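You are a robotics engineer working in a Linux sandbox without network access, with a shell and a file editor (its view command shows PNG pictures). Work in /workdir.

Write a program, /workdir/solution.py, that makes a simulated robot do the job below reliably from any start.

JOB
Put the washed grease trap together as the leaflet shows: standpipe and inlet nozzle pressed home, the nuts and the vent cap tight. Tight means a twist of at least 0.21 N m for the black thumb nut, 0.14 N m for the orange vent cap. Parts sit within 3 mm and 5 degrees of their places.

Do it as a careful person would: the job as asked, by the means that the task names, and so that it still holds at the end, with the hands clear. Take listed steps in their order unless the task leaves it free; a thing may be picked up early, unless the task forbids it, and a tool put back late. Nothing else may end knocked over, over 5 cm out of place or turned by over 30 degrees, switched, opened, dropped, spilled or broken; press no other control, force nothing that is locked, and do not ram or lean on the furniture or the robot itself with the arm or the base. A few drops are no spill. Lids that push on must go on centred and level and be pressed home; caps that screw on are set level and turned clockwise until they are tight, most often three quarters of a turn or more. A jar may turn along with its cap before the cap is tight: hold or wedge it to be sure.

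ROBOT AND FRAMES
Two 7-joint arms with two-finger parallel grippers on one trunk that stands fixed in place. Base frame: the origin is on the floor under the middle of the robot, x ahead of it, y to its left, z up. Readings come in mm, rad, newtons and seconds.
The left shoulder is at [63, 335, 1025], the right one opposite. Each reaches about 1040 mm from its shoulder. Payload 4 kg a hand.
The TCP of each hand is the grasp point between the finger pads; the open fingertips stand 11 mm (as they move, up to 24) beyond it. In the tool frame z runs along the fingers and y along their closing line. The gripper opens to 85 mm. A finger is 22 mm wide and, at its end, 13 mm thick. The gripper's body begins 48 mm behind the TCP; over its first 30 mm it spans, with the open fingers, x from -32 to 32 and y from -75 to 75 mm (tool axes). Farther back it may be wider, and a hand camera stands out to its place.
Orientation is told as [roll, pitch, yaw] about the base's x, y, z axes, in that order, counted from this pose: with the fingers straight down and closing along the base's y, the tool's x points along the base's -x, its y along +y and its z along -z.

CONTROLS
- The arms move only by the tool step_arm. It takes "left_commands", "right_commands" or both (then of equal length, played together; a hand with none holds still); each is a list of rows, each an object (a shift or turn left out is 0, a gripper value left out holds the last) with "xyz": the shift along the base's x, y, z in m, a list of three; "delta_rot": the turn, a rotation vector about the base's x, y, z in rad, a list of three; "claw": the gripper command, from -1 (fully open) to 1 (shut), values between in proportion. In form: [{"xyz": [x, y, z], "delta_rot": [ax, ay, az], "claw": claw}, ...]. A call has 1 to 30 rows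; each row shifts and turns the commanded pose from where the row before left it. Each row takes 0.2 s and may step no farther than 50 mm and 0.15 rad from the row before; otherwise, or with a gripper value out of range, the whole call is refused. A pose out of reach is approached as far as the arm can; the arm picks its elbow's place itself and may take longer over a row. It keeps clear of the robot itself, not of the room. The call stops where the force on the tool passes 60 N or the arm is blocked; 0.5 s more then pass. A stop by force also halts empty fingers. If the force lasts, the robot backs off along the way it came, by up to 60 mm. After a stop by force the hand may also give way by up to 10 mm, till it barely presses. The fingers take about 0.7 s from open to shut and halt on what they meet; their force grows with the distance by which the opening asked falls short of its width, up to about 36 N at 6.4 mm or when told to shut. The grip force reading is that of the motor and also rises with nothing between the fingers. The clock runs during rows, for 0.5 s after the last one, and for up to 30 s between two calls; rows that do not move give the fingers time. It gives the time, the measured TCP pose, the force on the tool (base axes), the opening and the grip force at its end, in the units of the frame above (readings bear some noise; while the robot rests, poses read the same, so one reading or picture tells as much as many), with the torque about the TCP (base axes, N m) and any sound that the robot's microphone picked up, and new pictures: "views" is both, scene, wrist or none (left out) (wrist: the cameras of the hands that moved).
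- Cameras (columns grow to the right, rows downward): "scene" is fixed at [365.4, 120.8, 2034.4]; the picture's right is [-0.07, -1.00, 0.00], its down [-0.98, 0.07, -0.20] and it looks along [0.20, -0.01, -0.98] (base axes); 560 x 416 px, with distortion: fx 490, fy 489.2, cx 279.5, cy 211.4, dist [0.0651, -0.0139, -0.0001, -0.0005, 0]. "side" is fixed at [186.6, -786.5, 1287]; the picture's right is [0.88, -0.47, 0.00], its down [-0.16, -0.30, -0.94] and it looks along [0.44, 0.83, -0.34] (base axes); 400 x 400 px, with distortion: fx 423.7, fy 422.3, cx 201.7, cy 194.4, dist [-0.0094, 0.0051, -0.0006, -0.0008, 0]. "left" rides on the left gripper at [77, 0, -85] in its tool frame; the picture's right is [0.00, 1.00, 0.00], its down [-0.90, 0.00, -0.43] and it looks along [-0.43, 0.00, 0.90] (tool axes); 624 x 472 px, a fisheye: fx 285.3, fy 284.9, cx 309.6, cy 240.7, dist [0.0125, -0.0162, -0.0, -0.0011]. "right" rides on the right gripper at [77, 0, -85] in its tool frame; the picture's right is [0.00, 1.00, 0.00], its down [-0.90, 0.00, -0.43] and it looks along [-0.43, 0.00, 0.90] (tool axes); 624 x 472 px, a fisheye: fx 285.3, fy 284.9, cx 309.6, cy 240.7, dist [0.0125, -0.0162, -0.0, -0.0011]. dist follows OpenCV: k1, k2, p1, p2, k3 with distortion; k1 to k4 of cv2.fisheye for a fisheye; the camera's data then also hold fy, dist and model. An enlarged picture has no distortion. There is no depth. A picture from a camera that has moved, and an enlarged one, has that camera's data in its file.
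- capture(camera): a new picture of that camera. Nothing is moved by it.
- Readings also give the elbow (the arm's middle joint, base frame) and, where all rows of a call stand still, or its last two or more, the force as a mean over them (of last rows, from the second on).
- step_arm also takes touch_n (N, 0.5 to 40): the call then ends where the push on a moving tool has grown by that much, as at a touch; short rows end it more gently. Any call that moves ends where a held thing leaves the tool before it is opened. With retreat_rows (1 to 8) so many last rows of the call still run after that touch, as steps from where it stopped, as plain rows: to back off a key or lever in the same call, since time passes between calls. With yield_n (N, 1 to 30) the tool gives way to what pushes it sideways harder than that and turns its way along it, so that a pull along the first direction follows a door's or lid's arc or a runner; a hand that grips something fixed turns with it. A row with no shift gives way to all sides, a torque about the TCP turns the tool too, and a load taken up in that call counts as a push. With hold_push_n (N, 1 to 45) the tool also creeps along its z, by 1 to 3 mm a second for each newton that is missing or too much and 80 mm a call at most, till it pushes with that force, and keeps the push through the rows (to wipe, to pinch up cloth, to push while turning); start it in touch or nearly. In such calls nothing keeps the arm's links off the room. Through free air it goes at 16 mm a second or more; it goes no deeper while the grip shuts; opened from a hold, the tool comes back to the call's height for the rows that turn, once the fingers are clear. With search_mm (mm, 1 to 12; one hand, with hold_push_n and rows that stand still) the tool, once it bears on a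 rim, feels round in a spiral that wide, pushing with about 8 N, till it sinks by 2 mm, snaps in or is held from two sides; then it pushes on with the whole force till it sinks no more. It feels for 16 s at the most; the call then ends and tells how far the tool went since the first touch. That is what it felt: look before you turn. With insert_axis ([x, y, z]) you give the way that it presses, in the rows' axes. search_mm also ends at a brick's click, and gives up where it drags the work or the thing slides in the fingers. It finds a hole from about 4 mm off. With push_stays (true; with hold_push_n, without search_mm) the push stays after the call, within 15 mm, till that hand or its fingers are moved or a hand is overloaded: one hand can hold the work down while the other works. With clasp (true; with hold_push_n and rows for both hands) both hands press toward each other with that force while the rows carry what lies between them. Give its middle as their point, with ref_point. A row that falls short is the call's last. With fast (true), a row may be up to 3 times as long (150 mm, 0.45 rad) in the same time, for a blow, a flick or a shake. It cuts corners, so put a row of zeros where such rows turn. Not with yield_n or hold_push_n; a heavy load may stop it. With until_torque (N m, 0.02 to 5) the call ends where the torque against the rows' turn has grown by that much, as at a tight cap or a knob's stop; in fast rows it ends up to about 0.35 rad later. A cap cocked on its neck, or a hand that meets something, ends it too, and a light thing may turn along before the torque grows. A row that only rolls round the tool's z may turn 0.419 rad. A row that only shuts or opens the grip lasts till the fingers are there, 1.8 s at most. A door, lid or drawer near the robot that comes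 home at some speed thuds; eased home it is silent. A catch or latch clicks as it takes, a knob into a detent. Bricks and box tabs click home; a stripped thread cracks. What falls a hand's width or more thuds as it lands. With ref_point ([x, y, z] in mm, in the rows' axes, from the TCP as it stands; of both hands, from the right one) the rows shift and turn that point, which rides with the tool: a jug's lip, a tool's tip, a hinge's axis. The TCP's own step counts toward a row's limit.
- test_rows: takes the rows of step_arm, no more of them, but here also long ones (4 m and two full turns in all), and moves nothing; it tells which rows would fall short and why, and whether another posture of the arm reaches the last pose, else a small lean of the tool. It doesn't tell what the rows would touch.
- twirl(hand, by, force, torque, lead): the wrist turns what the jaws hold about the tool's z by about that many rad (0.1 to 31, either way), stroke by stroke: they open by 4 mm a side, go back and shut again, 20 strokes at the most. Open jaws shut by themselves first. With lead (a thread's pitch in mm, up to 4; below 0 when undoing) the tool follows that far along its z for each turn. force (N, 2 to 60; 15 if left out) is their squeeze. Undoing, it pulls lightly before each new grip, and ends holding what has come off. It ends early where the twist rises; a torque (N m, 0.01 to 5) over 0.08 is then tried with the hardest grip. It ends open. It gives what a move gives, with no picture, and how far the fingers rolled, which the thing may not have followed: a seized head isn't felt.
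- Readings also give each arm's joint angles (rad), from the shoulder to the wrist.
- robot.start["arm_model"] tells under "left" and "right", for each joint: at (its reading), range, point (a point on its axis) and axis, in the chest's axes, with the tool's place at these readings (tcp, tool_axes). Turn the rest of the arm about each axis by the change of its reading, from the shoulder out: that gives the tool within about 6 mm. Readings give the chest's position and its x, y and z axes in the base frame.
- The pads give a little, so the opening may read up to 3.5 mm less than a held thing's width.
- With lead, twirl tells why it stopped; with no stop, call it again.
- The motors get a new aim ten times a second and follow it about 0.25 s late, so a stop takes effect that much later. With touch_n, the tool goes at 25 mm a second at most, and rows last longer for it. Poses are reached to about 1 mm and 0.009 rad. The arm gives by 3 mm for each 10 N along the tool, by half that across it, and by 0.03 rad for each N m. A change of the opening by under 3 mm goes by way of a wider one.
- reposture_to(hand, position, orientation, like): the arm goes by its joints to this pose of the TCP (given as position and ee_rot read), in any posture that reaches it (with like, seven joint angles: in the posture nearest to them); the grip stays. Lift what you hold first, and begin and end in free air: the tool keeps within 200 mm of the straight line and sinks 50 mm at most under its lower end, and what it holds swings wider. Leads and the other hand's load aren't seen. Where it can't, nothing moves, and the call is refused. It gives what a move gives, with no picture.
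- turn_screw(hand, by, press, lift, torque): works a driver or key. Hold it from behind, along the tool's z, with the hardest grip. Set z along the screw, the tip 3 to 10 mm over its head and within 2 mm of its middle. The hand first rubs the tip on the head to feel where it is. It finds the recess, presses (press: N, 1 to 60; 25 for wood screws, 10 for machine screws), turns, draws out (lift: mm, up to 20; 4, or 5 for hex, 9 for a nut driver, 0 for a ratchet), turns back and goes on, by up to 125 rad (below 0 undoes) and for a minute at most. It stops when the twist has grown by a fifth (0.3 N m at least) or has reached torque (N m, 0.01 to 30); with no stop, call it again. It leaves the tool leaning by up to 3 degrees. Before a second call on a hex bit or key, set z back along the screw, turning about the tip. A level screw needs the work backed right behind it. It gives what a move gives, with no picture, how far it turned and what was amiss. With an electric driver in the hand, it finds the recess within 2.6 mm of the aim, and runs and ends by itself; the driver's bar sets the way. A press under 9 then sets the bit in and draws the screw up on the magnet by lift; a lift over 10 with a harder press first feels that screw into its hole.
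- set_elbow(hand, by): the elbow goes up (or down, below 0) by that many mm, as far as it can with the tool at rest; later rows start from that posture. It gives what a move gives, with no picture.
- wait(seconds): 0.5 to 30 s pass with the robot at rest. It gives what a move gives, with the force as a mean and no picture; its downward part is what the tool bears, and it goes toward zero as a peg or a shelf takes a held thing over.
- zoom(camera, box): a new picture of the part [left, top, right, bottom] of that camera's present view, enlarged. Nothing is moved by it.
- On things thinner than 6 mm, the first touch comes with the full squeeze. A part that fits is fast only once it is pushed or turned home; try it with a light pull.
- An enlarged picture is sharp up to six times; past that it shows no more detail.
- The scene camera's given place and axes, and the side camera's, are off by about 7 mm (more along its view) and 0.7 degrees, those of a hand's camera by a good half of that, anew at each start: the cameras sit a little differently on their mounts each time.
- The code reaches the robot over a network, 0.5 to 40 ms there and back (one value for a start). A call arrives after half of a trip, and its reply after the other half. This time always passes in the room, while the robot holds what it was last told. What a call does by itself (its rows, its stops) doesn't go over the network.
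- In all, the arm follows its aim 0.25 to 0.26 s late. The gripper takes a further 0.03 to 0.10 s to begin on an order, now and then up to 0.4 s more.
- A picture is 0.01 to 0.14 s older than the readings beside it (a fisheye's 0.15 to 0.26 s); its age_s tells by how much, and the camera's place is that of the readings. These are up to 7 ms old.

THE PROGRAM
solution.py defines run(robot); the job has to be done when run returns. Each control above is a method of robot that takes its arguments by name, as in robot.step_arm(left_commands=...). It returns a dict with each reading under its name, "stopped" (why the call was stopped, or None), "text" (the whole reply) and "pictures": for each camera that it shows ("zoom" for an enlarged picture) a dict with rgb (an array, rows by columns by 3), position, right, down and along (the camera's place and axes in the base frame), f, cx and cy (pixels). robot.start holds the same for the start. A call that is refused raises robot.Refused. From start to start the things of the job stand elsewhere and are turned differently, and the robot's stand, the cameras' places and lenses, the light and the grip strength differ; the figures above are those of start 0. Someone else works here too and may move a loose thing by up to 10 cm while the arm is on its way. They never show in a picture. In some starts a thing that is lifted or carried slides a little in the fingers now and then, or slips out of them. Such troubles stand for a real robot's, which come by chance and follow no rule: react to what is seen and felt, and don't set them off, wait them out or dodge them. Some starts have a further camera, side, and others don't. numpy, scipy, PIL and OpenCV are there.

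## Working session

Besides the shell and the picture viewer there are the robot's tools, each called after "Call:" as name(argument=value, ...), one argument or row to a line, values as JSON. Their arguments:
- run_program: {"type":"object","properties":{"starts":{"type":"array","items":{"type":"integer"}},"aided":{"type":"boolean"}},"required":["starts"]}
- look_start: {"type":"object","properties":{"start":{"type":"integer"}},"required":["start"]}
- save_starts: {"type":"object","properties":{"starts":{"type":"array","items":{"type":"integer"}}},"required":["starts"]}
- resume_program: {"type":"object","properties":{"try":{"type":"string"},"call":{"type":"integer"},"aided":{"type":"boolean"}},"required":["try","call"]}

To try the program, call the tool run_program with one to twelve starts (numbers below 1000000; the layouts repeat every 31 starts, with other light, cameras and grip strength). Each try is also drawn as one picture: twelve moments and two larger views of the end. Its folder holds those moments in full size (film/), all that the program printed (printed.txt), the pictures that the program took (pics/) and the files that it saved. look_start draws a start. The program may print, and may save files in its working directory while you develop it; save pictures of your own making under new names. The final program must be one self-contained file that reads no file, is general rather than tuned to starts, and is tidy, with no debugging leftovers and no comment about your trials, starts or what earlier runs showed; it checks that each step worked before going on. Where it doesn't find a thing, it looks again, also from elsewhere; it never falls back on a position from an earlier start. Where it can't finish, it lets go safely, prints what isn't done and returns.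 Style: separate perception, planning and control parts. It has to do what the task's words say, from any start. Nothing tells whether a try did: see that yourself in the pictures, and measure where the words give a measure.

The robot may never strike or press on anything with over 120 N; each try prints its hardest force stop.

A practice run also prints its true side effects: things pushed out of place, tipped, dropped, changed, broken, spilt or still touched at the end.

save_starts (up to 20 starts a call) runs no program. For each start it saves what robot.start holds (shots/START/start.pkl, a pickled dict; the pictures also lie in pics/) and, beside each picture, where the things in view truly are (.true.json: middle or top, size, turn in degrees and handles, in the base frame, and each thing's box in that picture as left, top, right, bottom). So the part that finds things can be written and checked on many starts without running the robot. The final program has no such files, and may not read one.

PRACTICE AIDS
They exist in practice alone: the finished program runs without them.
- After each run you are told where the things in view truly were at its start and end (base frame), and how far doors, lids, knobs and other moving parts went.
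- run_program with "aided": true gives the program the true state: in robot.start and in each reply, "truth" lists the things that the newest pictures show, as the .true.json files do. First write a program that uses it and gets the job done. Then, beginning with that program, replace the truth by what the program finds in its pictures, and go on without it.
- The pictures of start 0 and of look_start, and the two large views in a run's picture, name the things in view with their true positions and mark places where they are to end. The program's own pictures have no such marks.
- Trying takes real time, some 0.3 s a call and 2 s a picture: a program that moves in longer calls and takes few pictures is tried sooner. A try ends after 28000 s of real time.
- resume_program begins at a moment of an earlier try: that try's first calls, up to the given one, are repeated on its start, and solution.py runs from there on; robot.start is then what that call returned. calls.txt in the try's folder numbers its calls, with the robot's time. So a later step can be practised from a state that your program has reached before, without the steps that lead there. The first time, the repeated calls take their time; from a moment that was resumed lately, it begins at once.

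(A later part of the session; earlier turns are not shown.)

```bash
cd /workdir && cat dev/p3*.py
```

```text
# ---------------------------------------------------------------------------
# Perception
# ---------------------------------------------------------------------------

HUES = {"red": (0, 11), "orange": (21, 9), "yellow": (49, 11), "green": (140, 30),
        "blue": (216, 28)}
CAMERA_ERROR = np.array([4.0, 4.0, 6.0, 0.007, 0.007, 0.007])


def nudge(six):
    """A small shift and turn as a pose."""
    return pose(rotation(six[3:]), six[:3])


def white_balance(rgb):
    """Gains that make the steel and the tiles grey."""
    pixels = rgb[::3, ::3].reshape(-1, 3).astype(np.float32)
    pixels = pixels[(pixels.min(axis=1) > 45) & (pixels.max(axis=1) < 190)]
    pixels = pixels[np.ptp(pixels, axis=1) < 0.25 * pixels.max(axis=1)]
    if len(pixels) < 200:
        return np.ones(3, np.float32)
    return 1 / np.median(pixels / pixels.mean(axis=1, keepdims=True), axis=0)


class Camera:
    """What is known of a camera beyond its given data: its colour cast and mounting error."""

    def __init__(self, picture):
        self.picture = picture
        self.gains = white_balance(picture["rgb"])
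        self.error = np.zeros(6)


class View:
    """A picture with its camera's geometry, and the solids that stand in its way."""

    def __init__(self, picture, camera, screens=()):
        self.data = picture
        self.camera = camera
        self.screens = list(screens)
        self.rgb = picture["rgb"].astype(np.float32) * camera.gains
        axes = np.column_stack([picture[name] for name in ("right", "down", "along")])
        self.given = pose(Rotation.from_matrix(axes).as_matrix(), picture["position"])
        self.channels = {}

    @property
    def frame(self):
        return self.given @ nudge(self.camera.error)

    @property
    def eye(self):
        return self.frame[:3, 3]

    def behind(self, solids):
        """The same picture, with further solids in its way."""
        view = copy.copy(self)
        view.screens = self.screens + solids
        return view

    def project(self, points, frame=None):
        """The pixels of points; those behind the camera land far outside the picture."""
        frame = self.frame if frame is None else frame
        local = (np.asarray(points) - frame[:3, 3]) @ frame[:3, :3]
        depth = np.maximum(local[..., 2], 1e-3)
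        x, y = local[..., 0] / depth, local[..., 1] / depth
        data = self.data
        if data.get("model") == "fisheye":
            radius = np.maximum(np.hypot(x, y), 1e-9)
            angle = np.arctan(radius)
            scale = angle * np.polyval([*data["dist"][::-1], 1], angle ** 2) / radius
            scale = np.where(angle < 1.08, scale, 100.0)
            x, y = x * scale, y * scale
        elif data.get("model") == "radial":
            k1, k2, p1, p2, k3 = data["dist"]
            r2 = np.minimum(x * x + y * y, 1.0)
            scale = 1 + r2 * (k1 + r2 * (k2 + r2 * k3))
            x, y = (x * scale + 2 * p1 * x * y + p2 * (r2 + 2 * x * x),
                    y * scale + p1 * (r2 + 2 * y * y) + 2 * p2 * x * y)
        return np.stack([data["cx"] + data["f"] * x,
                         data["cy"] + data.get("fy", data["f"]) * y], axis=-1)

    def contains(self, pixels, border=3):
        rows, columns = self.rgb.shape[:2]
        return ((pixels > border) & (pixels < [columns - 1 - border, rows - 1 - border])).all(-1)

    def sees(self, points):
        seen = self.contains(self.project(points))
        eye = self.eye
        ways = np.ascontiguousarray((points[seen] - eye).T)
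        hidden = np.zeros(ways.shape[1], bool)
        for solid in self.screens if seen.any() else []:
            hidden |= solid.hides(eye, ways)
        seen[seen] = ~hidden
        return seen

    def pixels_per_mm(self, point):
        return self.data["f"] / length(point - self.eye)

    def channel(self, colour, latitude=1.6):
        """An image that is high where that colour is; a clear step in it is about 0.5."""
        if (colour, latitude) not in self.channels:
            if colour in HUES:
                hue, saturation, value = cv2.split(cv2.cvtColor(self.rgb, cv2.COLOR_RGB2HSV))
                middle, spread = HUES[colour]
                off = ((hue - middle + 180) % 360 - 180) / (spread * latitude)
                image = saturation * value / (value + 20) * np.exp(-0.5 * off ** 4)
            elif colour == "white":
                image = np.log(self.rgb.min(axis=2) + 15)
            elif colour == "hole":
                image = -np.log(self.rgb[..., 0] + 15)
            else:
                image = -np.log(self.rgb.max(axis=2) + 15)
            self.channels[colour, latitude] = image.astype(np.float32)
        return self.channels[colour, latitude]

    def has_colour(self, points, colour):
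        """Which points fall on that colour, or within a few pixels of it."""
        key = (colour, "patches")
        if key not in self.channels:
            image = self.channel(colour, 1.0)
            if colour not in HUES:
                image = image - cv2.blur(image, (71, 71))
            self.channels[key] = cv2.dilate(image, np.ones((5, 5))) > 0.17
        return lookup(self.channels[key], self.project(points))

    def steps(self, colour):
        """The height of the steps in a channel along columns and rows, blurred over 2.5 mm."""
        key = (colour, "steps")
        if key not in self.channels:
            blur = max(1.0, 2.5 * self.data["f"] / (self.eye[2] - BENCH))
            rows, columns = np.gradient(cv2.GaussianBlur(self.channel(colour), (0, 0), blur))
            self.channels[key] = 2.5 * blur * np.dstack([columns, rows])
        return self.channels[key]


def lookup(image, pixels):
    """The image's values at the nearest pixels."""
    index = np.clip(np.rint(pixels), 0, np.array(image.shape[1::-1]) - 1).astype(int)
    return image[index[..., 1], index[..., 0]]


@dataclass
class Outline:
    """Points along a part's outline in one view: in the part's frame, with their
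    outward normals in the picture and the colours by which they show."""

    points: np.ndarray
    normals: np.ndarray
    colours: np.ndarray


def outline(view, kind, frame, spacing=2.5):
    """The visible outline of a part that lies at this pose."""
    pieces = []
    for piece in kind.pieces:
        corners = piece.solid.corners()
        pixels = np.clip(view.project(apply(frame, corners)), -1e5, 1e5).astype(np.float32)
        order = cv2.convexHull(pixels, returnPoints=False)[:, 0]
        pieces.append((piece, corners[order], pixels[order]))
    points, normals, colours = [np.zeros((0, 3))], [np.zeros((0, 2))], []
    from_above = apply(inverse(frame), view.eye)[2]
    for piece, loop, hull in pieces:
        if len(loop) < 3 or (piece.mark and from_above < loop[0, 2] + 5):
            continue
        sides = np.roll(loop, -1, axis=0) - loop
        ends = np.cumsum(np.linalg.norm(sides, axis=1))
        count = max(16, int(ends[-1] / spacing))
        run = (np.arange(count) + 0.5) * ends[-1] / count
        index = np.searchsorted(ends, run)
        tangent = unit(sides[index])
        local = loop[index] + sides[index] - tangent * (ends[index] - run)[:, None]
        pixels = view.project(apply(frame, local))
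        along = unit(view.project(apply(frame, local + 0.1 * tangent)) - pixels)
        normal = np.column_stack([along[:, 1], -along[:, 0]])
        if cv2.contourArea(hull, oriented=True) < 0:
            normal = -normal
        keep = view.sees(apply(frame, local))
        for other, other_loop, other_hull in pieces:
            lower = piece.mark and loop[0, 2] > other_loop[:, 2].max() - 1
            if other is not piece and not other.mark and not lower and len(other_hull) > 2:
                outside = pixels + 1.5 * normal
                keep &= [cv2.pointPolygonTest(other_hull, (float(u), float(v)), False) < 0
                         for u, v in outside]
        points.append(local[keep])
        normals.append(normal[keep])
        colours += [piece.colour] * int(keep.sum())
    return Outline(np.vstack(points), np.vstack(normals), np.array(colours))


def find_edges(view, line, frame, reach):
    """For each outline point, the best edge within reach (pixels) along its normal,
    and whether there is one."""
    pixels = view.project(apply(frame, line.points))
    steps = np.arange(-reach - 2, reach + 2.01, 0.5)
    probes = pixels[:, None] + steps[:, None] * line.normals[:, None]
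    fall = np.zeros(probes.shape[:2])
    for colour in set(line.colours):
        mine = line.colours == colour
        profile = map_coordinates(view.channel(colour), [probes[mine, :, 1], probes[mine, :, 0]],
                                  order=1, mode="nearest")
        slope = -2 * gaussian_filter1d(profile, 1.6, axis=1, order=1, mode="nearest")
        fall[mine] = np.maximum(slope, -slope * {"any": 1.0, "white": 0.7}.get(colour, 0.0))
    liked = fall * (1 - 0.4 * (steps / (reach + 2)) ** 2)
    best = np.argmax(liked[:, 2:-2], axis=1) + 2
    edges = pixels + steps[best, None] * line.normals
    return sharpened(view, edges, line.normals), fall[np.arange(len(best)), best] > 0.022


def sharpened(view, edges, normals):
    """Moves rough edge points to where the picture itself changes fastest."""
    steps = np.arange(-4, 4.01, 0.5)
    probes = (edges[:, None] + steps[:, None] * normals[:, None]).astype(np.float32)
    profile = cv2.remap(view.rgb, probes[..., 0], probes[..., 1], cv2.INTER_LINEAR,
                        borderMode=cv2.BORDER_REPLICATE)
    slope = gaussian_filter1d(profile, 1.4, axis=1, order=1, mode="nearest")
    change = unit(profile[:, 11:14].mean(axis=1) - profile[:, 3:6].mean(axis=1))
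    steep = (slope * change[:, None]).sum(axis=2)
    best = np.argmax(steep[:, 5:-5], axis=1) + 5
    before, peak, after = (steep[np.arange(len(best)), best + k] for k in (-1, 0, 1))
    fine = np.clip(0.25 * (before - after) / np.minimum(before - 2 * peak + after, -1e-6), -.5, .5)
    return edges + (steps[best] + fine)[:, None] * normals


@dataclass
class Fit:
    """A pose found in pictures, the share of the visible outline that bears it out,
    and how many outline points were visible."""

    frame: np.ndarray
    support: float
    count: int

    def good(self, support=0.6, count=20):
        return self.support >= support and self.count >= count


def match(views, kind, frame, reach_mm):
    """The edges that belong to a part's outline in each view."""
    matches = []
    for view in views:
        line = outline(view, kind, frame)
        if len(line.points):
            scale = view.pixels_per_mm(apply(frame, line.points.mean(axis=0)))
            edges, found = find_edges(view, line, frame, float(np.clip(reach_mm * scale, 2, 60)))
            matches.append((view, line, edges, found, scale))
    return matches


def misfit(matches, frame, camera_frame=lambda view: None):
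    """How far, in mm, each found edge lies off the outline."""
    errors = [np.zeros(0)]
    for view, line, edges, found, scale in matches:
        pixels = view.project(apply(frame, line.points[found]), camera_frame(view))
        errors.append(((pixels - edges[found]) * line.normals[found]).sum(axis=1) / scale)
    return np.concatenate(errors)


def judged(views, kind, frame):
    matches = match(views, kind, frame, 2.0)
    count = sum(len(line.points) for _, line, *_ in matches)
    close = sum(int((np.abs(misfit([m], frame)) < max(1.1, 1.3 / m[4])).sum()) for m in matches)
    return Fit(frame, close / max(count, 1), count)


def robust(errors, scale):
    """Errors weighed so that least squares on them shrugs off stray edges."""
    return np.sign(errors) * np.sqrt(np.log1p((errors / scale) ** 2))


def fit(views, kind, frame, freedom, reaches=(6, 3, 1.5, 1.0), pivot=None):
    """Refines a part's pose on its outline. Freedom gives how far it may be off along
    and about the pivot's axes; the pivot is the part's own frame if left out."""
    pivot = frame if pivot is None else pivot
    freedom = np.asarray(freedom, float)
    free = np.flatnonzero(freedom)
    held = inverse(pivot) @ frame

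    def placed(values):
        six = np.zeros(6)
        six[free] = values * freedom[free]
        return pivot @ nudge(six) @ held

    values = np.zeros(len(free))
    for reach in reaches:
        matches = match(views, kind, placed(values), reach)
        values = least_squares(
            lambda v: np.concatenate([robust(misfit(matches, placed(v)), max(reach / 3, 0.4)), v]),
            values, diff_step=None, max_nfev=12).x
    return judged(views, kind, placed(values))


def calibrate(views, tank):
    """Finds the mounting errors of the views' cameras together with the tank's pose."""
    cameras = list({id(view.camera): view.camera for view in views}.values())

    def unpack(values):
        errors = values[3:].reshape(-1, 6) * CAMERA_ERROR
        frame = tank @ level(values[0], values[1], 0, values[2] / 140)
        return frame, {id(camera): error for camera, error in zip(cameras, errors)}

    def residuals(values, matches, scale):
        frame, errors = unpack(values)
        off = misfit(matches, frame, lambda view: view.given @ nudge(errors[id(view.camera)]))
        return np.concatenate([robust(off, scale), values[3:]])

    values = np.concatenate([np.zeros(3)] + [camera.error / CAMERA_ERROR for camera in cameras])
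    for reach in (12, 8, 5, 3, 1.5, 1.0):
        matches = match(views, TANK, unpack(values)[0], reach)
        values = least_squares(residuals, values, args=(matches, max(reach / 3, 0.4)),
                               max_nfev=20).x
        for camera in cameras:
            camera.error = unpack(values)[1][id(camera)]
    return judged(views, TANK, unpack(values)[0])


def grid(frame, half_x, half_y, pitch=4.0):
    """Places on the bench in a rectangle round a frame."""
    x, y = np.meshgrid(np.arange(-half_x, half_x, pitch), np.arange(-half_y, half_y, pitch))
    flat = level(*frame[:2, 3], BENCH + 2, yaw_of(frame))
    return apply(flat, np.column_stack([x.ravel(), y.ravel(), np.zeros(x.size)]))


def outline_scores(views, kind, frame, shifts):
    """How well the outline runs along edges when the part is shifted by each of the shifts."""
    total, count = np.zeros(len(shifts)), 0
    for view in views:
        line = outline(view, kind, frame, spacing=5.0)
        pixels = view.project(apply(frame, line.points) + shifts[:, None])
        count += len(line.points)
        for colour in set(line.colours):
            mine = line.colours == colour
            fall = -(lookup(view.steps(colour), pixels[:, mine]) * line.normals[mine]).sum(axis=2)
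            total += np.tanh((np.abs(fall) if colour == "any" else fall) / 0.3).sum(axis=1)
    return total / (count + 12) * (2 * count >= kind.least)


def nearest_views(views, point, count=4):
    seeing = [view for view in views if view.contains(view.project(point), border=-40)]
    return sorted(seeing, key=lambda view: -view.pixels_per_mm(point))[:count]


def coloured(views, points, colour):
    """Which points have that colour in most of the views that see them, and which are seen."""
    seen = np.array([view.sees(points) for view in views])
    hits = seen & np.array([view.has_colour(points, colour) for view in views])
    return hits.sum(axis=0) >= 0.6 * seen.sum(axis=0), seen.any(axis=0)


def likely_poses(views, kind, places, yaws, count):
    """The best few poses that have the part's first spot over one of the places."""
    places = places[np.logical_and(*coloured(views, places + UP * kind.spot[2], kind.spots[0][1]))]
    scored = []
    for yaw in yaws:
        offset = level(yaw=yaw) @ level(-kind.spot[0], -kind.spot[1])
        kept = places
        for point, colour in kind.spots[1:]:
            kept = kept[coloured(views, kept + apply(offset, point), colour)[0]]
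        tiles = np.floor(kept[:, :2] / 70)
        for tile in np.unique(tiles, axis=0):
            group = kept[(tiles == tile).all(axis=1)]
            middle = group.mean(axis=0)
            frame = shifted(offset, middle)
            scores = outline_scores(nearest_views(views, middle, 3), kind, frame, group - middle)
            scored += [(scores[i], shifted(offset, group[i]))
                       for i in np.argsort(-scores)[:25] if scores[i] > 0.12]
    poses = []
    for _, frame in sorted(scored, key=lambda entry: -entry[0]):
        if len(poses) < count and not any(alike(kind, frame, other) for other in poses):
            poses.append(frame)
    return poses


def alike(kind, a, b, distance=18.0, angle=40 * DEG):
    """Whether two poses of a part are nearly the same."""
    turn = wrap(kind.symmetry * (yaw_of(a) - yaw_of(b))) / max(kind.symmetry, 1)
    return length((a - b)[:2, 3]) < distance and abs(turn) < angle


def apart(kind, a, b):
    """How far the points of a part lie apart, at the most, in two poses."""
    corners = kind.corners()
    return float(np.linalg.norm(apply(a, corners) - apply(b, corners), axis=1).max())


def standing(kind, sideways, height):
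    """The freedom of a part that stands on something level."""
    return [sideways, sideways, height, 0, kind.sway, sideways / 70 if kind.symmetry else 0]


def search(views, kind, places, count=1, yaws=None, height=3.0):
    """Fits of up to count things of a kind that stand on these places, the best first."""
    yaws = kind.yaws() if yaws is None else yaws
    span = np.abs(kind.corners()).max()
    reaches = (0.12 * span,) * bool(span > 80) + (7, 4, 2, 1.2)
    fits = [fit(nearest_views(views, apply(frame, kind.spot)), kind, frame,
                standing(kind, 10, height), reaches)
            for frame in likely_poses(views, kind, places, yaws, count + 4)]
    found = []
    for one in sorted(fits, key=lambda one: -one.support * one.count / (one.count + 25)):
        new = not any(alike(kind, one.frame, other.frame, 25, np.pi) for other in found)
        if new and one.good(0.5, kind.least):
            found.append(one)
    return found[:count]
```

```bash
cd /workdir && cat dev/p4*.py dev/p5*.py dev/p6*.py
```

```text
# ---------------------------------------------------------------------------
# Planning: what an arm reaches, how it grips a part and by which way it goes
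# ---------------------------------------------------------------------------

CAMERA_PLACE = np.array([77.0, 0.0, -85.0])
CAMERA_LOOK = unit([-0.43, 0.0, 0.9028])
MOST_BEND = 1.98


class Reach:
    """One arm as two links and a wrist, with its elbow up."""

    def __init__(self, start, hand):
        model = start["arm_model"][hand]
        points = np.array(model["point"]) + start["chest position"]
        tcp = np.array(model["tcp"]) + start["chest position"]
        self.shoulder = points[1]
        self.upper = length(points[3] - points[1])
        self.fore = length(points[5] - points[3])
        self.longest = self.upper + self.fore - 9
        self.hand_length = length(tcp - points[5])
        self.side = 1 if hand == "left" else -1

    def wrist(self, tool):
        return tool[:3, 3] - self.hand_length * tool[:3, 2]

    def elbow(self, tool):
        span = self.wrist(tool) - self.shoulder
        far = min(length(span), self.upper + self.fore - 0.01)
        along = (far ** 2 + self.upper ** 2 - self.fore ** 2) / (2 * far)
        way = unit(span)
        lift = np.sqrt(max(self.upper ** 2 - along ** 2, 0.0))
        return self.shoulder + along * way + lift * unit(UP - way[2] * way)

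    def angles(self, tool):
        """The arm's stretch, the bend of its wrist and the roll of its last joint."""
        wrist = self.wrist(tool)
        forearm = unit(wrist - self.elbow(tool))
        z, y = tool[:3, 2], tool[:3, 1]
        hinge = unit(np.cross(z, forearm))
        bend = np.arccos(np.clip(forearm @ z, -1, 1))
        if np.cross(wrist - self.shoulder, UP) @ hinge < 0:
            bend = -bend
        roll = np.arctan2(np.cross(hinge, y) @ z, hinge @ y)
        return length(wrist - self.shoulder), float(bend), float(roll)

    def slack(self, tool):
        """Room to the nearest limit, in mm or the like; below zero is out of reach."""
        stretch, bend, roll = self.angles(tool)
        return min(self.longest - stretch, stretch - 330, 200 * (MOST_BEND - bend),
                   200 * (bend - 0.35), 100 * (2.35 - abs(roll)))

    def facing(self, point):
        return bearing(np.asarray(point)[:2] - self.shoulder[:2])

    def joints(self, tool):
        """Joint angles near those that reach the pose with the elbow up."""
        stretch, bend, roll = self.angles(tool)
        upper = self.elbow(tool) - self.shoulder
        cosine = (stretch ** 2 - self.upper ** 2 - self.fore ** 2) / (2 * self.upper * self.fore)
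        swing = self.facing(self.wrist(tool))
        pitch = np.arctan2(upper[:2] @ [np.cos(swing), np.sin(swing)], upper[2])
        return [-self.side * swing, float(pitch), 0.0, float(np.arccos(np.clip(cosine, -1, 1))),
                0.0, bend, self.side * roll]

    def drawn_in(self, tool):
        """The pose, moved level toward the shoulder as far as it takes to reach it."""
        for _ in range(150):
            stretch, bend, _ = self.angles(tool)
            if stretch <= self.longest and bend <= MOST_BEND:
                break
            tool = shifted(tool, 2 * unit((self.shoulder - self.wrist(tool)) * [1, 1, 0]))
        return tool

    def split(self, tool):
        """A tool's axes as a lean and a heading that is wound as the last joint is."""
        z = tool[:3, 2]
        lean = unit(np.cross(-UP, z)) * np.arccos(np.clip(-z[2], -1, 1))
        heading = yaw_of(pose(rotation(-lean) @ tool[:3, :3]))
        ahead = self.facing(self.wrist(tool))
        return lean, ahead + wrap(heading - ahead)

    def line(self, a, b, step=40.0, turn=0.12):
        """Poses from a to b on a straight line, turning the way the last joint allows."""
        (lean_a, heading_a), (lean_b, heading_b) = self.split(a), self.split(b)
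        shift = b[:3, 3] - a[:3, 3]
        swing = abs(heading_b - heading_a) + length(lean_b - lean_a)
        count = int(max(1, np.ceil(length(shift) / step), np.ceil(swing / turn)))
        return [pose(rotation(lean_a + s * (lean_b - lean_a))
                     @ tool_axes(heading_a + s * (heading_b - heading_a)), a[:3, 3] + s * shift)
                for s in np.arange(1, count + 1) / count]


def view_pose(target, distance, heading, lean, roll=0.0):
    """The tool pose whose camera looks at a point from a distance."""
    axes = tool_axes(heading, lean) @ rotation(UP * roll)
    return pose(axes, target - axes @ (CAMERA_PLACE + distance * CAMERA_LOOK))


def lookout(reach, target, distance, lean, swing=0.0, roll=0.0):
    """A pose in reach that looks at the target, leaning more if it has to; else None."""
    for more in np.arange(lean, 66 * DEG, 5 * DEG):
        tool = view_pose(target, distance, reach.facing(target) + swing, more, roll)
        if reach.slack(tool) > 4:
            return tool
    return None


def side_lookout(reach, target):
    """A pose from which a hand, on its own side, watches what the other holds at the target."""
    for distance, swing in itertools.product((400, 480, 560, 680), np.arange(40, -1, -10) * DEG):
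        heading = reach.facing(target) - reach.side * swing
        eye = target - distance * tool_axes(heading, 55 * DEG)[:, 2]
        axes = tool_axes(heading, 58 * DEG)
        tool = pose(axes, eye - axes @ CAMERA_PLACE)
        if reach.slack(tool) > 20:
            return tool
    return None


@dataclass(eq=False)
class Thing:
    kind: Kind
    frame: np.ndarray
    fitted: bool = False

    def solids(self):
        return [solid.at(self.frame) for solid in self.kind.bulk]


class World:
    """The things of the job, what else is in the way, and the level spots that are free."""

    def __init__(self):
        self.things = []
        self.fixtures = []
        self.free_spots = []

    def every(self, kind):
        return [thing for thing in self.things if thing.kind is kind]

    def loose(self, kind):
        return [thing for thing in self.every(kind) if not thing.fitted]

    def base(self):
        """The thing that the next part goes on: the lid once it is on, else the tank."""
        return [thing for thing in self.every(TANK) + self.every(LID) if thing.fitted][-1]

    def move_base(self, frame):
        change = frame @ inverse(self.base().frame)
        for thing in self.things:
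            if thing.fitted:
                thing.frame = change @ thing.frame

    def solids(self, without=None):
        return self.fixtures + [solid for thing in self.things if thing is not without
                                for solid in thing.solids()]

    def ceiling(self, without=None):
        """The height above which a hand and its load pass over all things of the job."""
        tops = [thing.frame[2, 3] + thing.kind.height for thing in self.things
                if thing is not without]
        return max(tops + [BENCH + STUD_TOP]) + 18


@functools.lru_cache(None)
def hand_points(opening):
    solids = hand_solids(opening) + [CAMERA_BODY]
    return np.vstack([solid.skin(6 if solid.half.max() < 80 else 14) for solid in solids])


@functools.lru_cache(None)
def part_points(kind):
    return np.vstack([solid.skin(8) for solid in kind.bulk])


def clearance(points, solids, most=10.0):
    """The distance from the points to the nearest solid, up to most."""
    room = most
    low, high = points.min(axis=0), points.max(axis=0)
    for solid in solids:
        middle, half = solid.frame[:3, 3], solid.extent() + most
        if (middle - half < high).all() and (middle + half > low).all():
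            near = points[(np.abs(points - middle) < half).all(axis=1)]
            room = min(room, solid.distance(near).min(initial=most))
    return room


def above(solids, frame):
    """The solids that rise beside a part, without those that it stands on."""
    return [solid for solid in solids if solid.frame[2, 3] + solid.extent()[2] > frame[2, 3] + 2]


def route(reach, start, goal, points, ceiling):
    """Poses that rise, cross with all the points (tool frame) above the ceiling, and descend."""

    def aloft(tool):
        return raised(tool, max(0.0, ceiling - (points @ tool[2, :3]).min() - tool[2, 3]))

    if length((goal - start)[:2, 3]) < 15 and length(turn_between(start, goal)) < 0.15:
        poses = reach.line(start, goal, 25)
    else:
        crossing = [aloft(tool) for tool in reach.line(aloft(start), aloft(goal), 35)]
        poses = reach.line(start, aloft(start), 25) + crossing + reach.line(aloft(goal), goal, 25)
    return [reach.drawn_in(tool) for tool in poses]


def grasp_pose(kind, frame, heading, lean, cant=0.0):
    """The tool with its pads on a part's upright axis. It leans about the closing line,
    and is canted about the heading."""
    depth = kind.grip.bite / 2
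    height = kind.height - kind.grip.bite + depth * np.cos(lean) + 11 * abs(np.sin(lean))
    pad = frame[:3, 3] + UP * height
    axes = tool_axes(heading, lean)
    tool = pose(axes, pad - axes[:, 2] * (fingertip(kind.grip.width) - depth))
    return turned(tool, cant * np.array([np.cos(heading), np.sin(heading), 0]), pad)


@dataclass
class Grasp:
    """One way of having a part in the hand where it stands."""

    heading: float
    lean: float
    cant: float
    side: int
    merit: float

    def tool(self, kind, frame, canted=True):
        return grasp_pose(kind, frame, yaw_of(frame) + self.heading, self.lean, self.cant * canted)


def grasps(reach, kind, frame, lean, opening, rise, solids, cants=(0.0,)):
    """The grasps that are clear of the solids, and from which the hand can rise straight."""
    if kind.grip.across is None:
        headings = np.arange(24) * 15 * DEG
    else:
        headings = kind.grip.across + np.array([90, -90]) * DEG
    found = []
    for (side, heading), cant in itertools.product(enumerate(headings), cants):
        grasp = Grasp(heading, lean, cant, side, 0.0)
        tool = grasp.tool(kind, frame)
        slack = min(reach.slack(tool), reach.slack(raised(tool, rise)))
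        room = clearance(apply(tool, hand_points(opening)), solids) if slack >= 0 else 0
        if room >= 2:
            grasp.merit = (8 * np.sqrt(room) + 1.5 * np.sqrt(min(slack, 40))
                           - 1.5 * reach.angles(tool)[2] ** 2 - 70 * abs(cant))
            found.append(grasp)
    return sorted(found, key=lambda grasp: -grasp.merit)[:4]


@dataclass
class Transfer:
    """How one arm takes a part to a place; spin is the part's yaw there, against the place's."""

    hand: str
    grasp: Grasp
    spin: float


def plan_transfer(reaches, world, thing, frame, goal, entry):
    """The best way to take a thing from a pose to the goal, which it must enter straight
    from entry above; None if no arm can."""
    kind, solids = thing.kind, world.solids(without=thing)
    cants = np.array([0, -4, 4, -8, 8] if kind.symmetry else [0]) * DEG
    ranked = []
    for (hand, reach), lean in itertools.product(reaches.items(), np.arange(0, 51, 5) * DEG):
        ends = grasps(reach, kind, goal, lean, kind.grip.loose, entry + 8, above(solids, goal))
        if ends:
            picks = grasps(reach, kind, frame, lean, kind.grip.wide, 14, above(solids, frame), cants)
            ranked += [(pick.merit + end.merit - 14 * abs(lean - 10 * DEG), hand, pick, end)
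                       for pick in picks for end in ends
                       if kind.symmetry != 1 or pick.side == end.side]
    for _, hand, pick, end in sorted(ranked, key=lambda option: -option[0])[:25]:
        start, finish = pick.tool(kind, frame), end.tool(kind, goal)
        load = apply(inverse(pick.tool(kind, frame, canted=False)) @ frame, part_points(kind))
        points = np.vstack([hand_points(kind.grip.loose), load])
        way = route(reaches[hand], start, finish, points, world.ceiling(thing))
        aside = [tool for tool in way
                 if min(length((tool - end)[:2, 3]) for end in (start, finish)) > 3]
        if all(clearance(apply(tool, points), solids) > 3 for tool in aside):
            return Transfer(hand, pick, end.heading - pick.heading)
    return None


def plan_relay(reaches, world, thing, goal, entry):
    """A free spot where the thing can be set down and gripped anew for the goal, and the
    transfer to that spot; None if there is none."""
    solids = world.solids(without=thing)
    for spot in sorted(world.free_spots, key=lambda spot: length((spot - goal)[:2, 3])):
        free = clearance(apply(spot, part_points(thing.kind)), above(solids, spot)) > 8
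        if free and plan_transfer(reaches, world, thing, spot, goal, entry):
            transfer = plan_transfer(reaches, world, thing, thing.frame, spot, 5)
            if transfer:
                return spot, transfer
    return None


@dataclass
class Stroke:
    """The arc, clockwise from the first heading to the last, on which a hand turns a nut."""

    hand: str
    lean: float
    first: float
    last: float


def plan_stroke(reaches, world, thing, frame):
    """The longest clear arc round a nut or cap that sits at this pose; None if there is none."""
    kind, solids = thing.kind, above(world.solids(without=thing), frame)
    solids = [solid for solid in solids if solid.distance(frame[None, :3, 3])[0] > 5]
    best, best_merit = None, 0.0
    for (hand, reach), lean in itertools.product(reaches.items(), np.arange(0, 51, 5) * DEG):

        def clear(heading):
            tool = grasp_pose(kind, frame, heading, lean)
            return (reach.slack(tool) > 8 and reach.slack(raised(tool, 20)) > 0
                    and clearance(apply(tool, hand_points(kind.grip.loose)), solids) > 4)

        headings = reach.facing(frame[:3, 3]) + np.arange(110, -111, -10) * DEG
        for arc in [list(arc) for free, arc in itertools.groupby(headings, clear) if free]:
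            merit = arc[0] - arc[-1] - 0.8 * lean
            if arc[0] - arc[-1] > 55 * DEG and merit > best_merit:
                best, best_merit = Stroke(hand, lean, arc[0], arc[-1]), merit
    return best


# ---------------------------------------------------------------------------
# Control
# ---------------------------------------------------------------------------

FULL_OPENING = 85.0
ROWS_PER_CALL = 30
DOWN = [0, 0, -1]


class Link:
    """The line to the robot; keeps its latest readings."""

    def __init__(self, robot):
        self.robot = robot
        self.latest = robot.start
        self.heard = ""

    def call(self, control, **arguments):
        reply = getattr(self.robot, control)(**arguments)
        if "left_position" in reply:
            self.latest = reply
        self.heard += "".join(line for line in reply["text"].splitlines()
                              if line.startswith("heard"))
        return reply


class Arm:
    """Moves one arm and reads it. Rows count from the commanded pose, the aim."""

    def __init__(self, link, hand):
        self.link = link
        self.hand = hand
        self.reach = Reach(link.robot.start, hand)
        self.aim = self.tool
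        self.load = None
        self.held = None

    def reading(self, name):
        return self.link.latest[f"{self.hand}_{name}"]

    @property
    def tool(self):
        axes = Rotation.from_euler("xyz", self.reading("ee_rot")).as_matrix() @ READING_ZERO
        return pose(axes, self.reading("position"))

    @property
    def opening(self):
        return self.reading("gripper_width")

    def points(self):
        """The surface of the hand and its load, in the tool frame."""
        hand = hand_points(round(self.opening))
        if self.load is None:
            return hand
        return np.vstack([hand, apply(self.held, part_points(self.load.kind))])

    def play(self, rows, **options):
        """Plays rows in as few calls as may be; returns why it stopped early, or None."""
        for first in range(0, len(rows), ROWS_PER_CALL):
            commands = {f"{self.hand}_commands": rows[first:first + ROWS_PER_CALL]}
            stopped = self.link.call("step_arm", **commands, **options)["stopped"]
            if stopped:
                self.aim = self.tool
                return stopped
        return None

    def follow(self, poses, **options):
        rows = []
        longest, widest = (145, 0.44) if options.get("fast") else (49, 0.148)
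        for goal in poses:
            shift, turn = goal[:3, 3] - self.aim[:3, 3], turn_between(self.aim, goal)
            count = int(max(1, np.ceil(length(shift) / longest), np.ceil(length(turn) / widest)))
            rows += [{"xyz": (shift / count / 1000).tolist(),
                      "delta_rot": (turn / count).tolist()}] * count
            self.aim = goal
        return self.play(rows, **options)

    def move(self, goal, step=25.0, **options):
        return self.follow(self.reach.line(self.aim, goal, step), **options)

    def miss(self, goal):
        """How far the tool is from a pose, with a degree counted as a millimetre."""
        tool = self.tool
        return max(length((goal - tool)[:3, 3]), length(turn_between(tool, goal)) / DEG)

    def settle(self, goal, within=0.6):
        """Brings the tool, in free air, as close to a nearby pose as it will come."""
        self.move(goal)
        for _ in range(8):
            if self.miss(goal) < within:
                break
            self.aim = between(goal, self.tool, 0.6 if self.miss(goal) < 2 else 1.0)
            self.follow([goal])

    def reposture(self, goal):
        angles = Rotation.from_matrix(goal[:3, :3] @ READING_ZERO).as_euler("xyz")
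        self.link.call("reposture_to", hand=self.hand, position=goal[:3, 3].tolist(),
                       orientation=angles.tolist(), like=self.reach.joints(goal))
        self.aim = self.tool

    def grip(self, opening):
        self.play([{"claw": float(np.clip(1 - 2 * opening / FULL_OPENING, -1, 1))}])

    def feel_for_hole(self, push):
        self.play([{}] * 5, hold_push_n=push, search_mm=5, insert_axis=DOWN)
        self.aim = self.tool

    def twist_about(self, point):
        """The torque on the tool about the upright line through a point, in N m."""
        lever = (self.tool[:3, 3] - point) / 1000
        return self.reading("torque")[2] + np.cross(lever, self.reading("ft_force"))[2]


class Eyes:
    """Takes pictures."""

    def __init__(self, link):
        self.link = link
        self.cameras = {name: Camera(picture)
                        for name, picture in link.robot.start["pictures"].items()}
        self.mounts = {hand: inverse(Arm(link, hand).tool)
                       @ View(self.cameras[hand].picture, self.cameras[hand]).given
                       for hand in HANDS}

    def fixed(self, name):
        picture = self.link.call("capture", camera=name)["pictures"][name]
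        return View(picture, self.cameras[name])

    def from_hand(self, arm, points=None):
        """The hand camera's view once the arm rests, enlarged round the points if given."""
        self.link.call("wait", seconds=0.5)
        frame = self.box_round(arm, points) if points is not None else None
        if frame is None:
            picture = self.link.call("capture", camera=arm.hand)["pictures"][arm.hand]
        else:
            picture = self.link.call("zoom", camera=arm.hand, box=frame)["pictures"]["zoom"]
        picture = dict(picture, position=apply(arm.tool, CAMERA_PLACE))
        hand = [solid.at(arm.tool) for solid in hand_solids(arm.opening)]
        return View(picture, self.cameras[arm.hand], hand)

    def box_round(self, arm, points):
        """The part of the hand camera's picture that holds the points; None if most of it."""
        camera = self.cameras[arm.hand]
        pixels = View(camera.picture, camera).project(
            points, arm.tool @ self.mounts[arm.hand] @ nudge(camera.error))
        half = np.maximum(0.57 * np.ptp(pixels, axis=0) + 16, 52)
        middle = (pixels.min(axis=0) + pixels.max(axis=0)) / 2
        low, high = middle - half, middle + half
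        inside = (low > 0).all() and (high < camera.picture["rgb"].shape[1::-1]).all()
        return [int(side) for side in (*low, *high)] if inside and half.max() < 215 else None
```

```bash
cd /workdir && sed -n 1,300p dev/p7*.py
```

```text
# ---------------------------------------------------------------------------
# The job
# ---------------------------------------------------------------------------


class Missing(Failure):
    """A part is not where it was last seen."""

    def __init__(self, thing, how):
        super().__init__(f"the {thing.kind.name} {how}")
        self.thing = thing


@dataclass
class Thread:
    """The twist that counts as tight, and how far the part is screwed down."""

    twist: float
    travel: float
    pitch: float


@dataclass
class Step:
    """A step of the leaflet. The place is in the frame of the tank or the lid; the part meets
    its seat from entry above it and goes in with a push of force N."""

    kind: Kind
    on: Kind
    place: np.ndarray
    entry: float
    force: float = 4.0
    snaps: bool = False
    thread: Thread = None


STEPS = ([Step(kind, TANK, level(x, 0, TANK_FLOOR), 120, 6)
          for kind, x in zip((GREEN, YELLOW, GREEN), SLOTS)]
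         + [Step(PIPE, TANK, level(SPIGOT, 0, TANK_FLOOR), 20, 13, snaps=True),
            Step(BELL, TANK, level(SPIGOT, 0, 50), 46),
            Step(BASKET, TANK, level(INLET - 0.5, 0, 55), 72),
            Step(LID, TANK, level(0, 0, FLANGE - 0.4), 21, 5)]
         + [Step(NUT, TANK, level(x, y, FLANGE + 4.8), 16, 6, thread=Thread(0.21, 6, 1.0))
            for x, y in STUDS]
         + [Step(CAP, LID, level(VENT, 0, 7.5), 13, 6, thread=Thread(0.14, 4.5, 1.25)),
            Step(NOZZLE, LID, level(INLET, 0, 4.5), 13, 13, snaps=True)])
PARTS = [(LID, 1), (YELLOW, 1), (GREEN, 2), (BASKET, 1), (PIPE, 1), (BELL, 1), (NOZZLE, 1),
         (CAP, 1), (NUT, 4)]
CALIBRATION_VIEWS = [(270, 20, 0, 0), (300, 35, 25, 0), (250, 15, 0, 70), (280, 15, 0, -70),
                     (240, 8, 0, -115), (300, 8, 0, 110), (230, 35, -25, 0)]

SLIPS = [(0, 0), (0, 10), (0, -10), (9, 0), (0, 22), (0, -22), (9, 12), (9, -12)]


class Mover:
    """Takes the hands about the bench, one at a time, and lets them look."""

    def __init__(self, robot):
        self.link = Link(robot)
        self.arms = {hand: Arm(self.link, hand) for hand in HANDS}
        self.eyes = Eyes(self.link)
        self.world = World()
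        self.posts = {}
        self.gauged = []

    def travel(self, arm, goal):
        """Goes to a pose, or as near to it as the arm reaches, over all that stands about."""
        for _ in range(2):
            way = route(arm.reach, arm.aim, goal, arm.points(), self.world.ceiling(arm.load))
            stopped = arm.follow(way + way[-1:])
            self.check_load(arm, stopped)
            if stopped:
                raise Failure(f"the {arm.hand} arm met something on its way")
            if arm.miss(way[-1]) < 5:
                return
            arm.aim = arm.tool
            if self.headroom(arm, arm.tool) < 10:
                arm.reposture(arm.reach.drawn_in(raised(arm.tool, 50)))
        raise Failure(f"the {arm.hand} arm does not get where it should")

    def headroom(self, arm, tool):
        """How far a tool pose must rise for the hand and its load to pass over all things."""
        return self.world.ceiling(arm.load) - apply(tool, arm.points())[:, 2].min()

    def check_load(self, arm, stopped=None):
        """Notes where the load is now; raises if it is no longer in the fingers."""
        if arm.load is not None:
            thing, width = arm.load, arm.load.kind.grip.width
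            thing.frame = arm.tool @ arm.held
            if arm.opening < width - min(5, 0.6 * width) or "left the tool" in (stopped or ""):
                arm.load = None
                arm.grip(thing.kind.grip.wide)
                raise Missing(thing, "slipped out of the fingers")

    def park(self, arm):
        """Takes a hand out to its own side, away from the tank."""
        if self.posts.get(arm.hand) != "parked":
            reach = arm.reach
            way = reach.facing(self.world.base().frame[:3, 3]) + reach.side * 75 * DEG
            place = apply(level(*reach.shoulder[:2], 0, way), [390, 0, 1170])
            self.travel(arm, pose(tool_axes(way, 10 * DEG), place))
            self.posts[arm.hand] = "parked"

    def use(self, hand, place=None):
        """The arm of a hand, with the other out of its way; that may go on watching the tank
        if the work is at a place on the hand's own side."""
        arm, other = self.arms[hand], self.arms[other_hand(hand)]
        own_side = place is not None and arm.reach.side * wrap(
            bearing(place) - bearing(self.world.base().frame[:3, 3])) > 0
        if not (own_side and self.posts.get(other.hand) == "watching"):
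            self.park(other)
        self.posts[hand] = "working"
        return arm

    def view(self, arm, thing=None):
        """The hand camera's view, enlarged round a thing if one is given."""
        points = None if thing is None else apply(thing.frame, thing.kind.corners())
        return self.eyes.from_hand(arm, points)

    def view_from(self, arm, tool, thing=None):
        self.travel(arm, tool)
        return self.view(arm, thing)

    def side_view(self, arm, thing):
        """An arm's view from the side of a thing at or over the tank, in a list; may be empty."""
        if self.posts.get(arm.hand) != "watching":
            tool = side_lookout(arm.reach, apply(self.world.every(TANK)[0].frame, [0, 0, 190]))
            if tool is None:
                return []
            arm.grip(FULL_OPENING)
            self.travel(arm, tool)
            self.posts[arm.hand] = "watching"
        return [self.view(arm, thing)]

    def watch(self, arm, thing):
        """The other hand's views of a thing that this arm works on."""
        other = self.arms[other_hand(arm.hand)]
        hand = [solid.at(arm.tool) for solid in hand_solids(arm.opening) + [CAMERA_BODY]]
        views = self.side_view(other, thing) if other.hand in self.gauged else []
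        return [view.behind(hand) for view in views]

    def locate(self, views, thing, freedom, **options):
        """Fits a thing in views, with all else as screens."""
        others = self.world.solids(without=thing)
        return fit([view.behind(others) for view in views], thing.kind, thing.frame, freedom,
                   **options)


class Scout(Mover):
    """Finds the tank and the parts, and keeps track of them."""

    def __init__(self, robot):
        super().__init__(robot)
        self.reaches = {}

    def nearest_hand(self, point, hands=None):
        return min(hands or self.reaches,
                   key=lambda hand: length((point - self.arms[hand].reach.shoulder)[:2]))

    def find_tank(self):
        for arm in self.arms.values():
            arm.grip(FULL_OPENING)
        for swing in np.array([15, 55, -15]) * DEG:
            views = []
            for arm in self.arms.values():
                way = arm.reach.side * swing
                place = apply(level(*arm.reach.shoulder[:2], 0, way), [360, 0, 1170])
                arm.reposture(pose(tool_axes(way, 25 * DEG), place))
                views.append(self.view(arm))
            views += [self.eyes.fixed(name) for name in self.eyes.cameras if name not in HANDS]
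            for view in sorted(views, key=lambda view: -view.eye[2]):
                for found in search([view], TANK, grid(level(450), 550, 950, 5), height=0):
                    if found.good(0.56) and self.confirm_tank(found.frame):
                        return
        raise Failure("the tank was not found")

    def confirm_tank(self, frame):
        """Looks closely at what may be the tank, and gauges the hand cameras on it."""
        tank = Thing(TANK, level(*frame[:2, 3], BENCH, yaw_of(frame)), fitted=True)
        self.world.things = [tank]
        self.posts.clear()
        first = self.nearest_hand(frame[:3, 3], HANDS)
        if not self.find_base_again(self.use(first)):
            return False
        views, near = {}, []
        for hand in sorted(HANDS, key=lambda hand: hand != first):
            middle, arm = apply(tank.frame, [0, 0, FLANGE]), self.use(hand)
            tools = [lookout(arm.reach, middle, distance, *np.array(angles) * DEG)
                     for distance, *angles in CALIBRATION_VIEWS]
            tools = [tool for tool in tools if tool is not None]
            near += [hand] * (len(tools) >= 5)
            views[hand] = [self.view_from(arm, tool, tank) for tool in tools if hand in near]
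            views[hand] += self.side_view(arm, tank)
        found = calibrate(sum(views.values(), []), tank.frame)
        tank.frame = found.frame
        self.gauged = [hand for hand in HANDS if judged(views[hand], TANK, found.frame).good(0.6)]
        self.reaches = {hand: self.arms[hand].reach for hand in near if hand in self.gauged}
        return bool(self.reaches)

    def look_over(self, arm, target):
        """Two wide views of the bench round a point."""
        away = np.array([*unit((target - arm.reach.shoulder)[:2]), 0])
        tools = [lookout(arm.reach, target - 70 * away, 310, 20 * DEG, -0.2),
                 lookout(arm.reach, target + 110 * away, 380, 50 * DEG, 0.2)]
        return [self.view_from(arm, tool) for tool in tools if tool is not None]

    def find_base_again(self, arm):
        base = self.world.base()
        views = self.look_over(arm, apply(base.frame, [0, 0, base.kind.height / 2]) + UP * 40)
        places = grid(base.frame, 300, 240) + UP * (base.frame[2, 3] - BENCH - 2)
        found = search(views, base.kind, places, height=0) if views else []
        if found and found[0].good(0.58):
            self.world.move_base(found[0].frame)
        return bool(found) and found[0].good(0.58)

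    def track_base(self, arm):
        """Updates where the tank is, and looks for it if it has gone; tells if it had stayed."""
        base = self.world.base()
        views = [self.view(arm)] + self.watch(arm, base)
        found = self.locate(views, base, standing(base.kind, 2, 0))
        if found.good(0.6, 60):
            slight = apart(base.kind, base.frame, found.frame) < 2
            self.world.move_base(between(base.frame, found.frame, 0.35 if slight else 1))
        elif found.count >= 60:
            if not self.find_base_again(self.use(arm.hand)):
                raise Failure("the tank was not found again")
            return False
        return True

    def survey(self, shift=0.0):
        """Looks along the bench to both sides of the tank for the parts still unknown."""
        tank = self.world.every(TANK)[0].frame
        stations = [apply(tank, [x + shift, 0, 0]) for x in (-520, -270, 0, 270, 520)]
        views = []
        for station in sorted(stations, key=bearing, reverse=True):
            arm = self.use(self.nearest_hand(station))
            arm.grip(FULL_OPENING)
            views += self.look_over(arm, station + UP * 60 * (length(station - tank[:3, 3]) < 200))
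        for kind, count in PARTS:
            self.add_found(views, kind, grid(tank, 780, 420), count - len(self.world.every(kind)))
        return views

    def add_found(self, views, kind, places, count):
        if count > 0:
            for thing in self.world.things:
                local = apply(inverse(thing.frame), places)[:, :2]
                places = places[(np.abs(local) > np.abs(part_points(thing.kind)).max(axis=0)[:2]
                                 + 2).any(axis=1)]
            views = [view.behind(self.world.solids()) for view in views]
            self.world.things += [Thing(kind, found.frame)
                                  for found in search(views, kind, places, count)]

    def note_fixtures(self, views):
        """Adds the baffles' rack, the blue tray and the leaflet to what is in the way."""
        world = self.world
        baffles = world.every(GREEN) + world.every(YELLOW)
        along = [yaw_of(thing.frame) for thing in baffles + world.every(TANK)][0]
        views = [view.behind(world.solids()) for view in views]
        for kind, yaws in ((TRAY, [along, along + np.pi]), (LEAFLET, [along, along + np.pi])):
            places = grid(world.base().frame, 620, 420, 6)
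            for found in search(views, kind, places, yaws=yaws, height=1):
                world.fixtures += Thing(kind, found.frame).solids()
        world.fixtures += [post.at(thing.frame) for thing in baffles for post in RACK_POSTS]

    def find_again(self, thing):
        """Forgets where a part was and looks for it round there."""
        self.world.things.remove(thing)
        place = np.array([*thing.frame[:2, 3], BENCH])
        arm = self.use(self.nearest_hand(place))
        arm.grip(FULL_OPENING)
        self.add_found(self.look_over(arm, place + UP * 30), thing.kind,
                       grid(thing.frame, 220, 220), 1)

    def choose(self, kind, goal):
        """The loose part of a kind that is to go to the goal next."""
        for shift in (0, 120, -120):
            if not self.world.loose(kind):
                self.survey(shift)
        if not self.world.loose(kind):
            raise Failure(f"no {kind.name} was found")
        return min(self.world.loose(kind), key=lambda thing: length((thing.frame - goal)[:2, 3]))


class Fitter(Scout):
    """Grips, carries, fits and tightens the parts."""

    def face_view(self, arm, thing):
        """A pose that looks at the face of a baffle, where least stands before it."""
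        top = apply(thing.frame, [0, 0, 90])
        tools = [lookout(arm.reach, top, 240, 50 * DEG, swing * DEG) for swing in range(-60, 61, 15)]
        tools = [tool for tool in tools if tool is not None]
        return max(tools, default=None,
                   key=lambda tool: abs((apply(tool, CAMERA_PLACE) - top) @ thing.frame[:3, 0]))

    def reach_round(self, arm, thing, tool_for):
        """Brings the open fingers round a part, looking on the way and once they are there."""
        kind = thing.kind
        height = max(self.headroom(arm, tool_for()), 40)
        tools = [raised(tool_for(), height)]
        if kind.sway:
```

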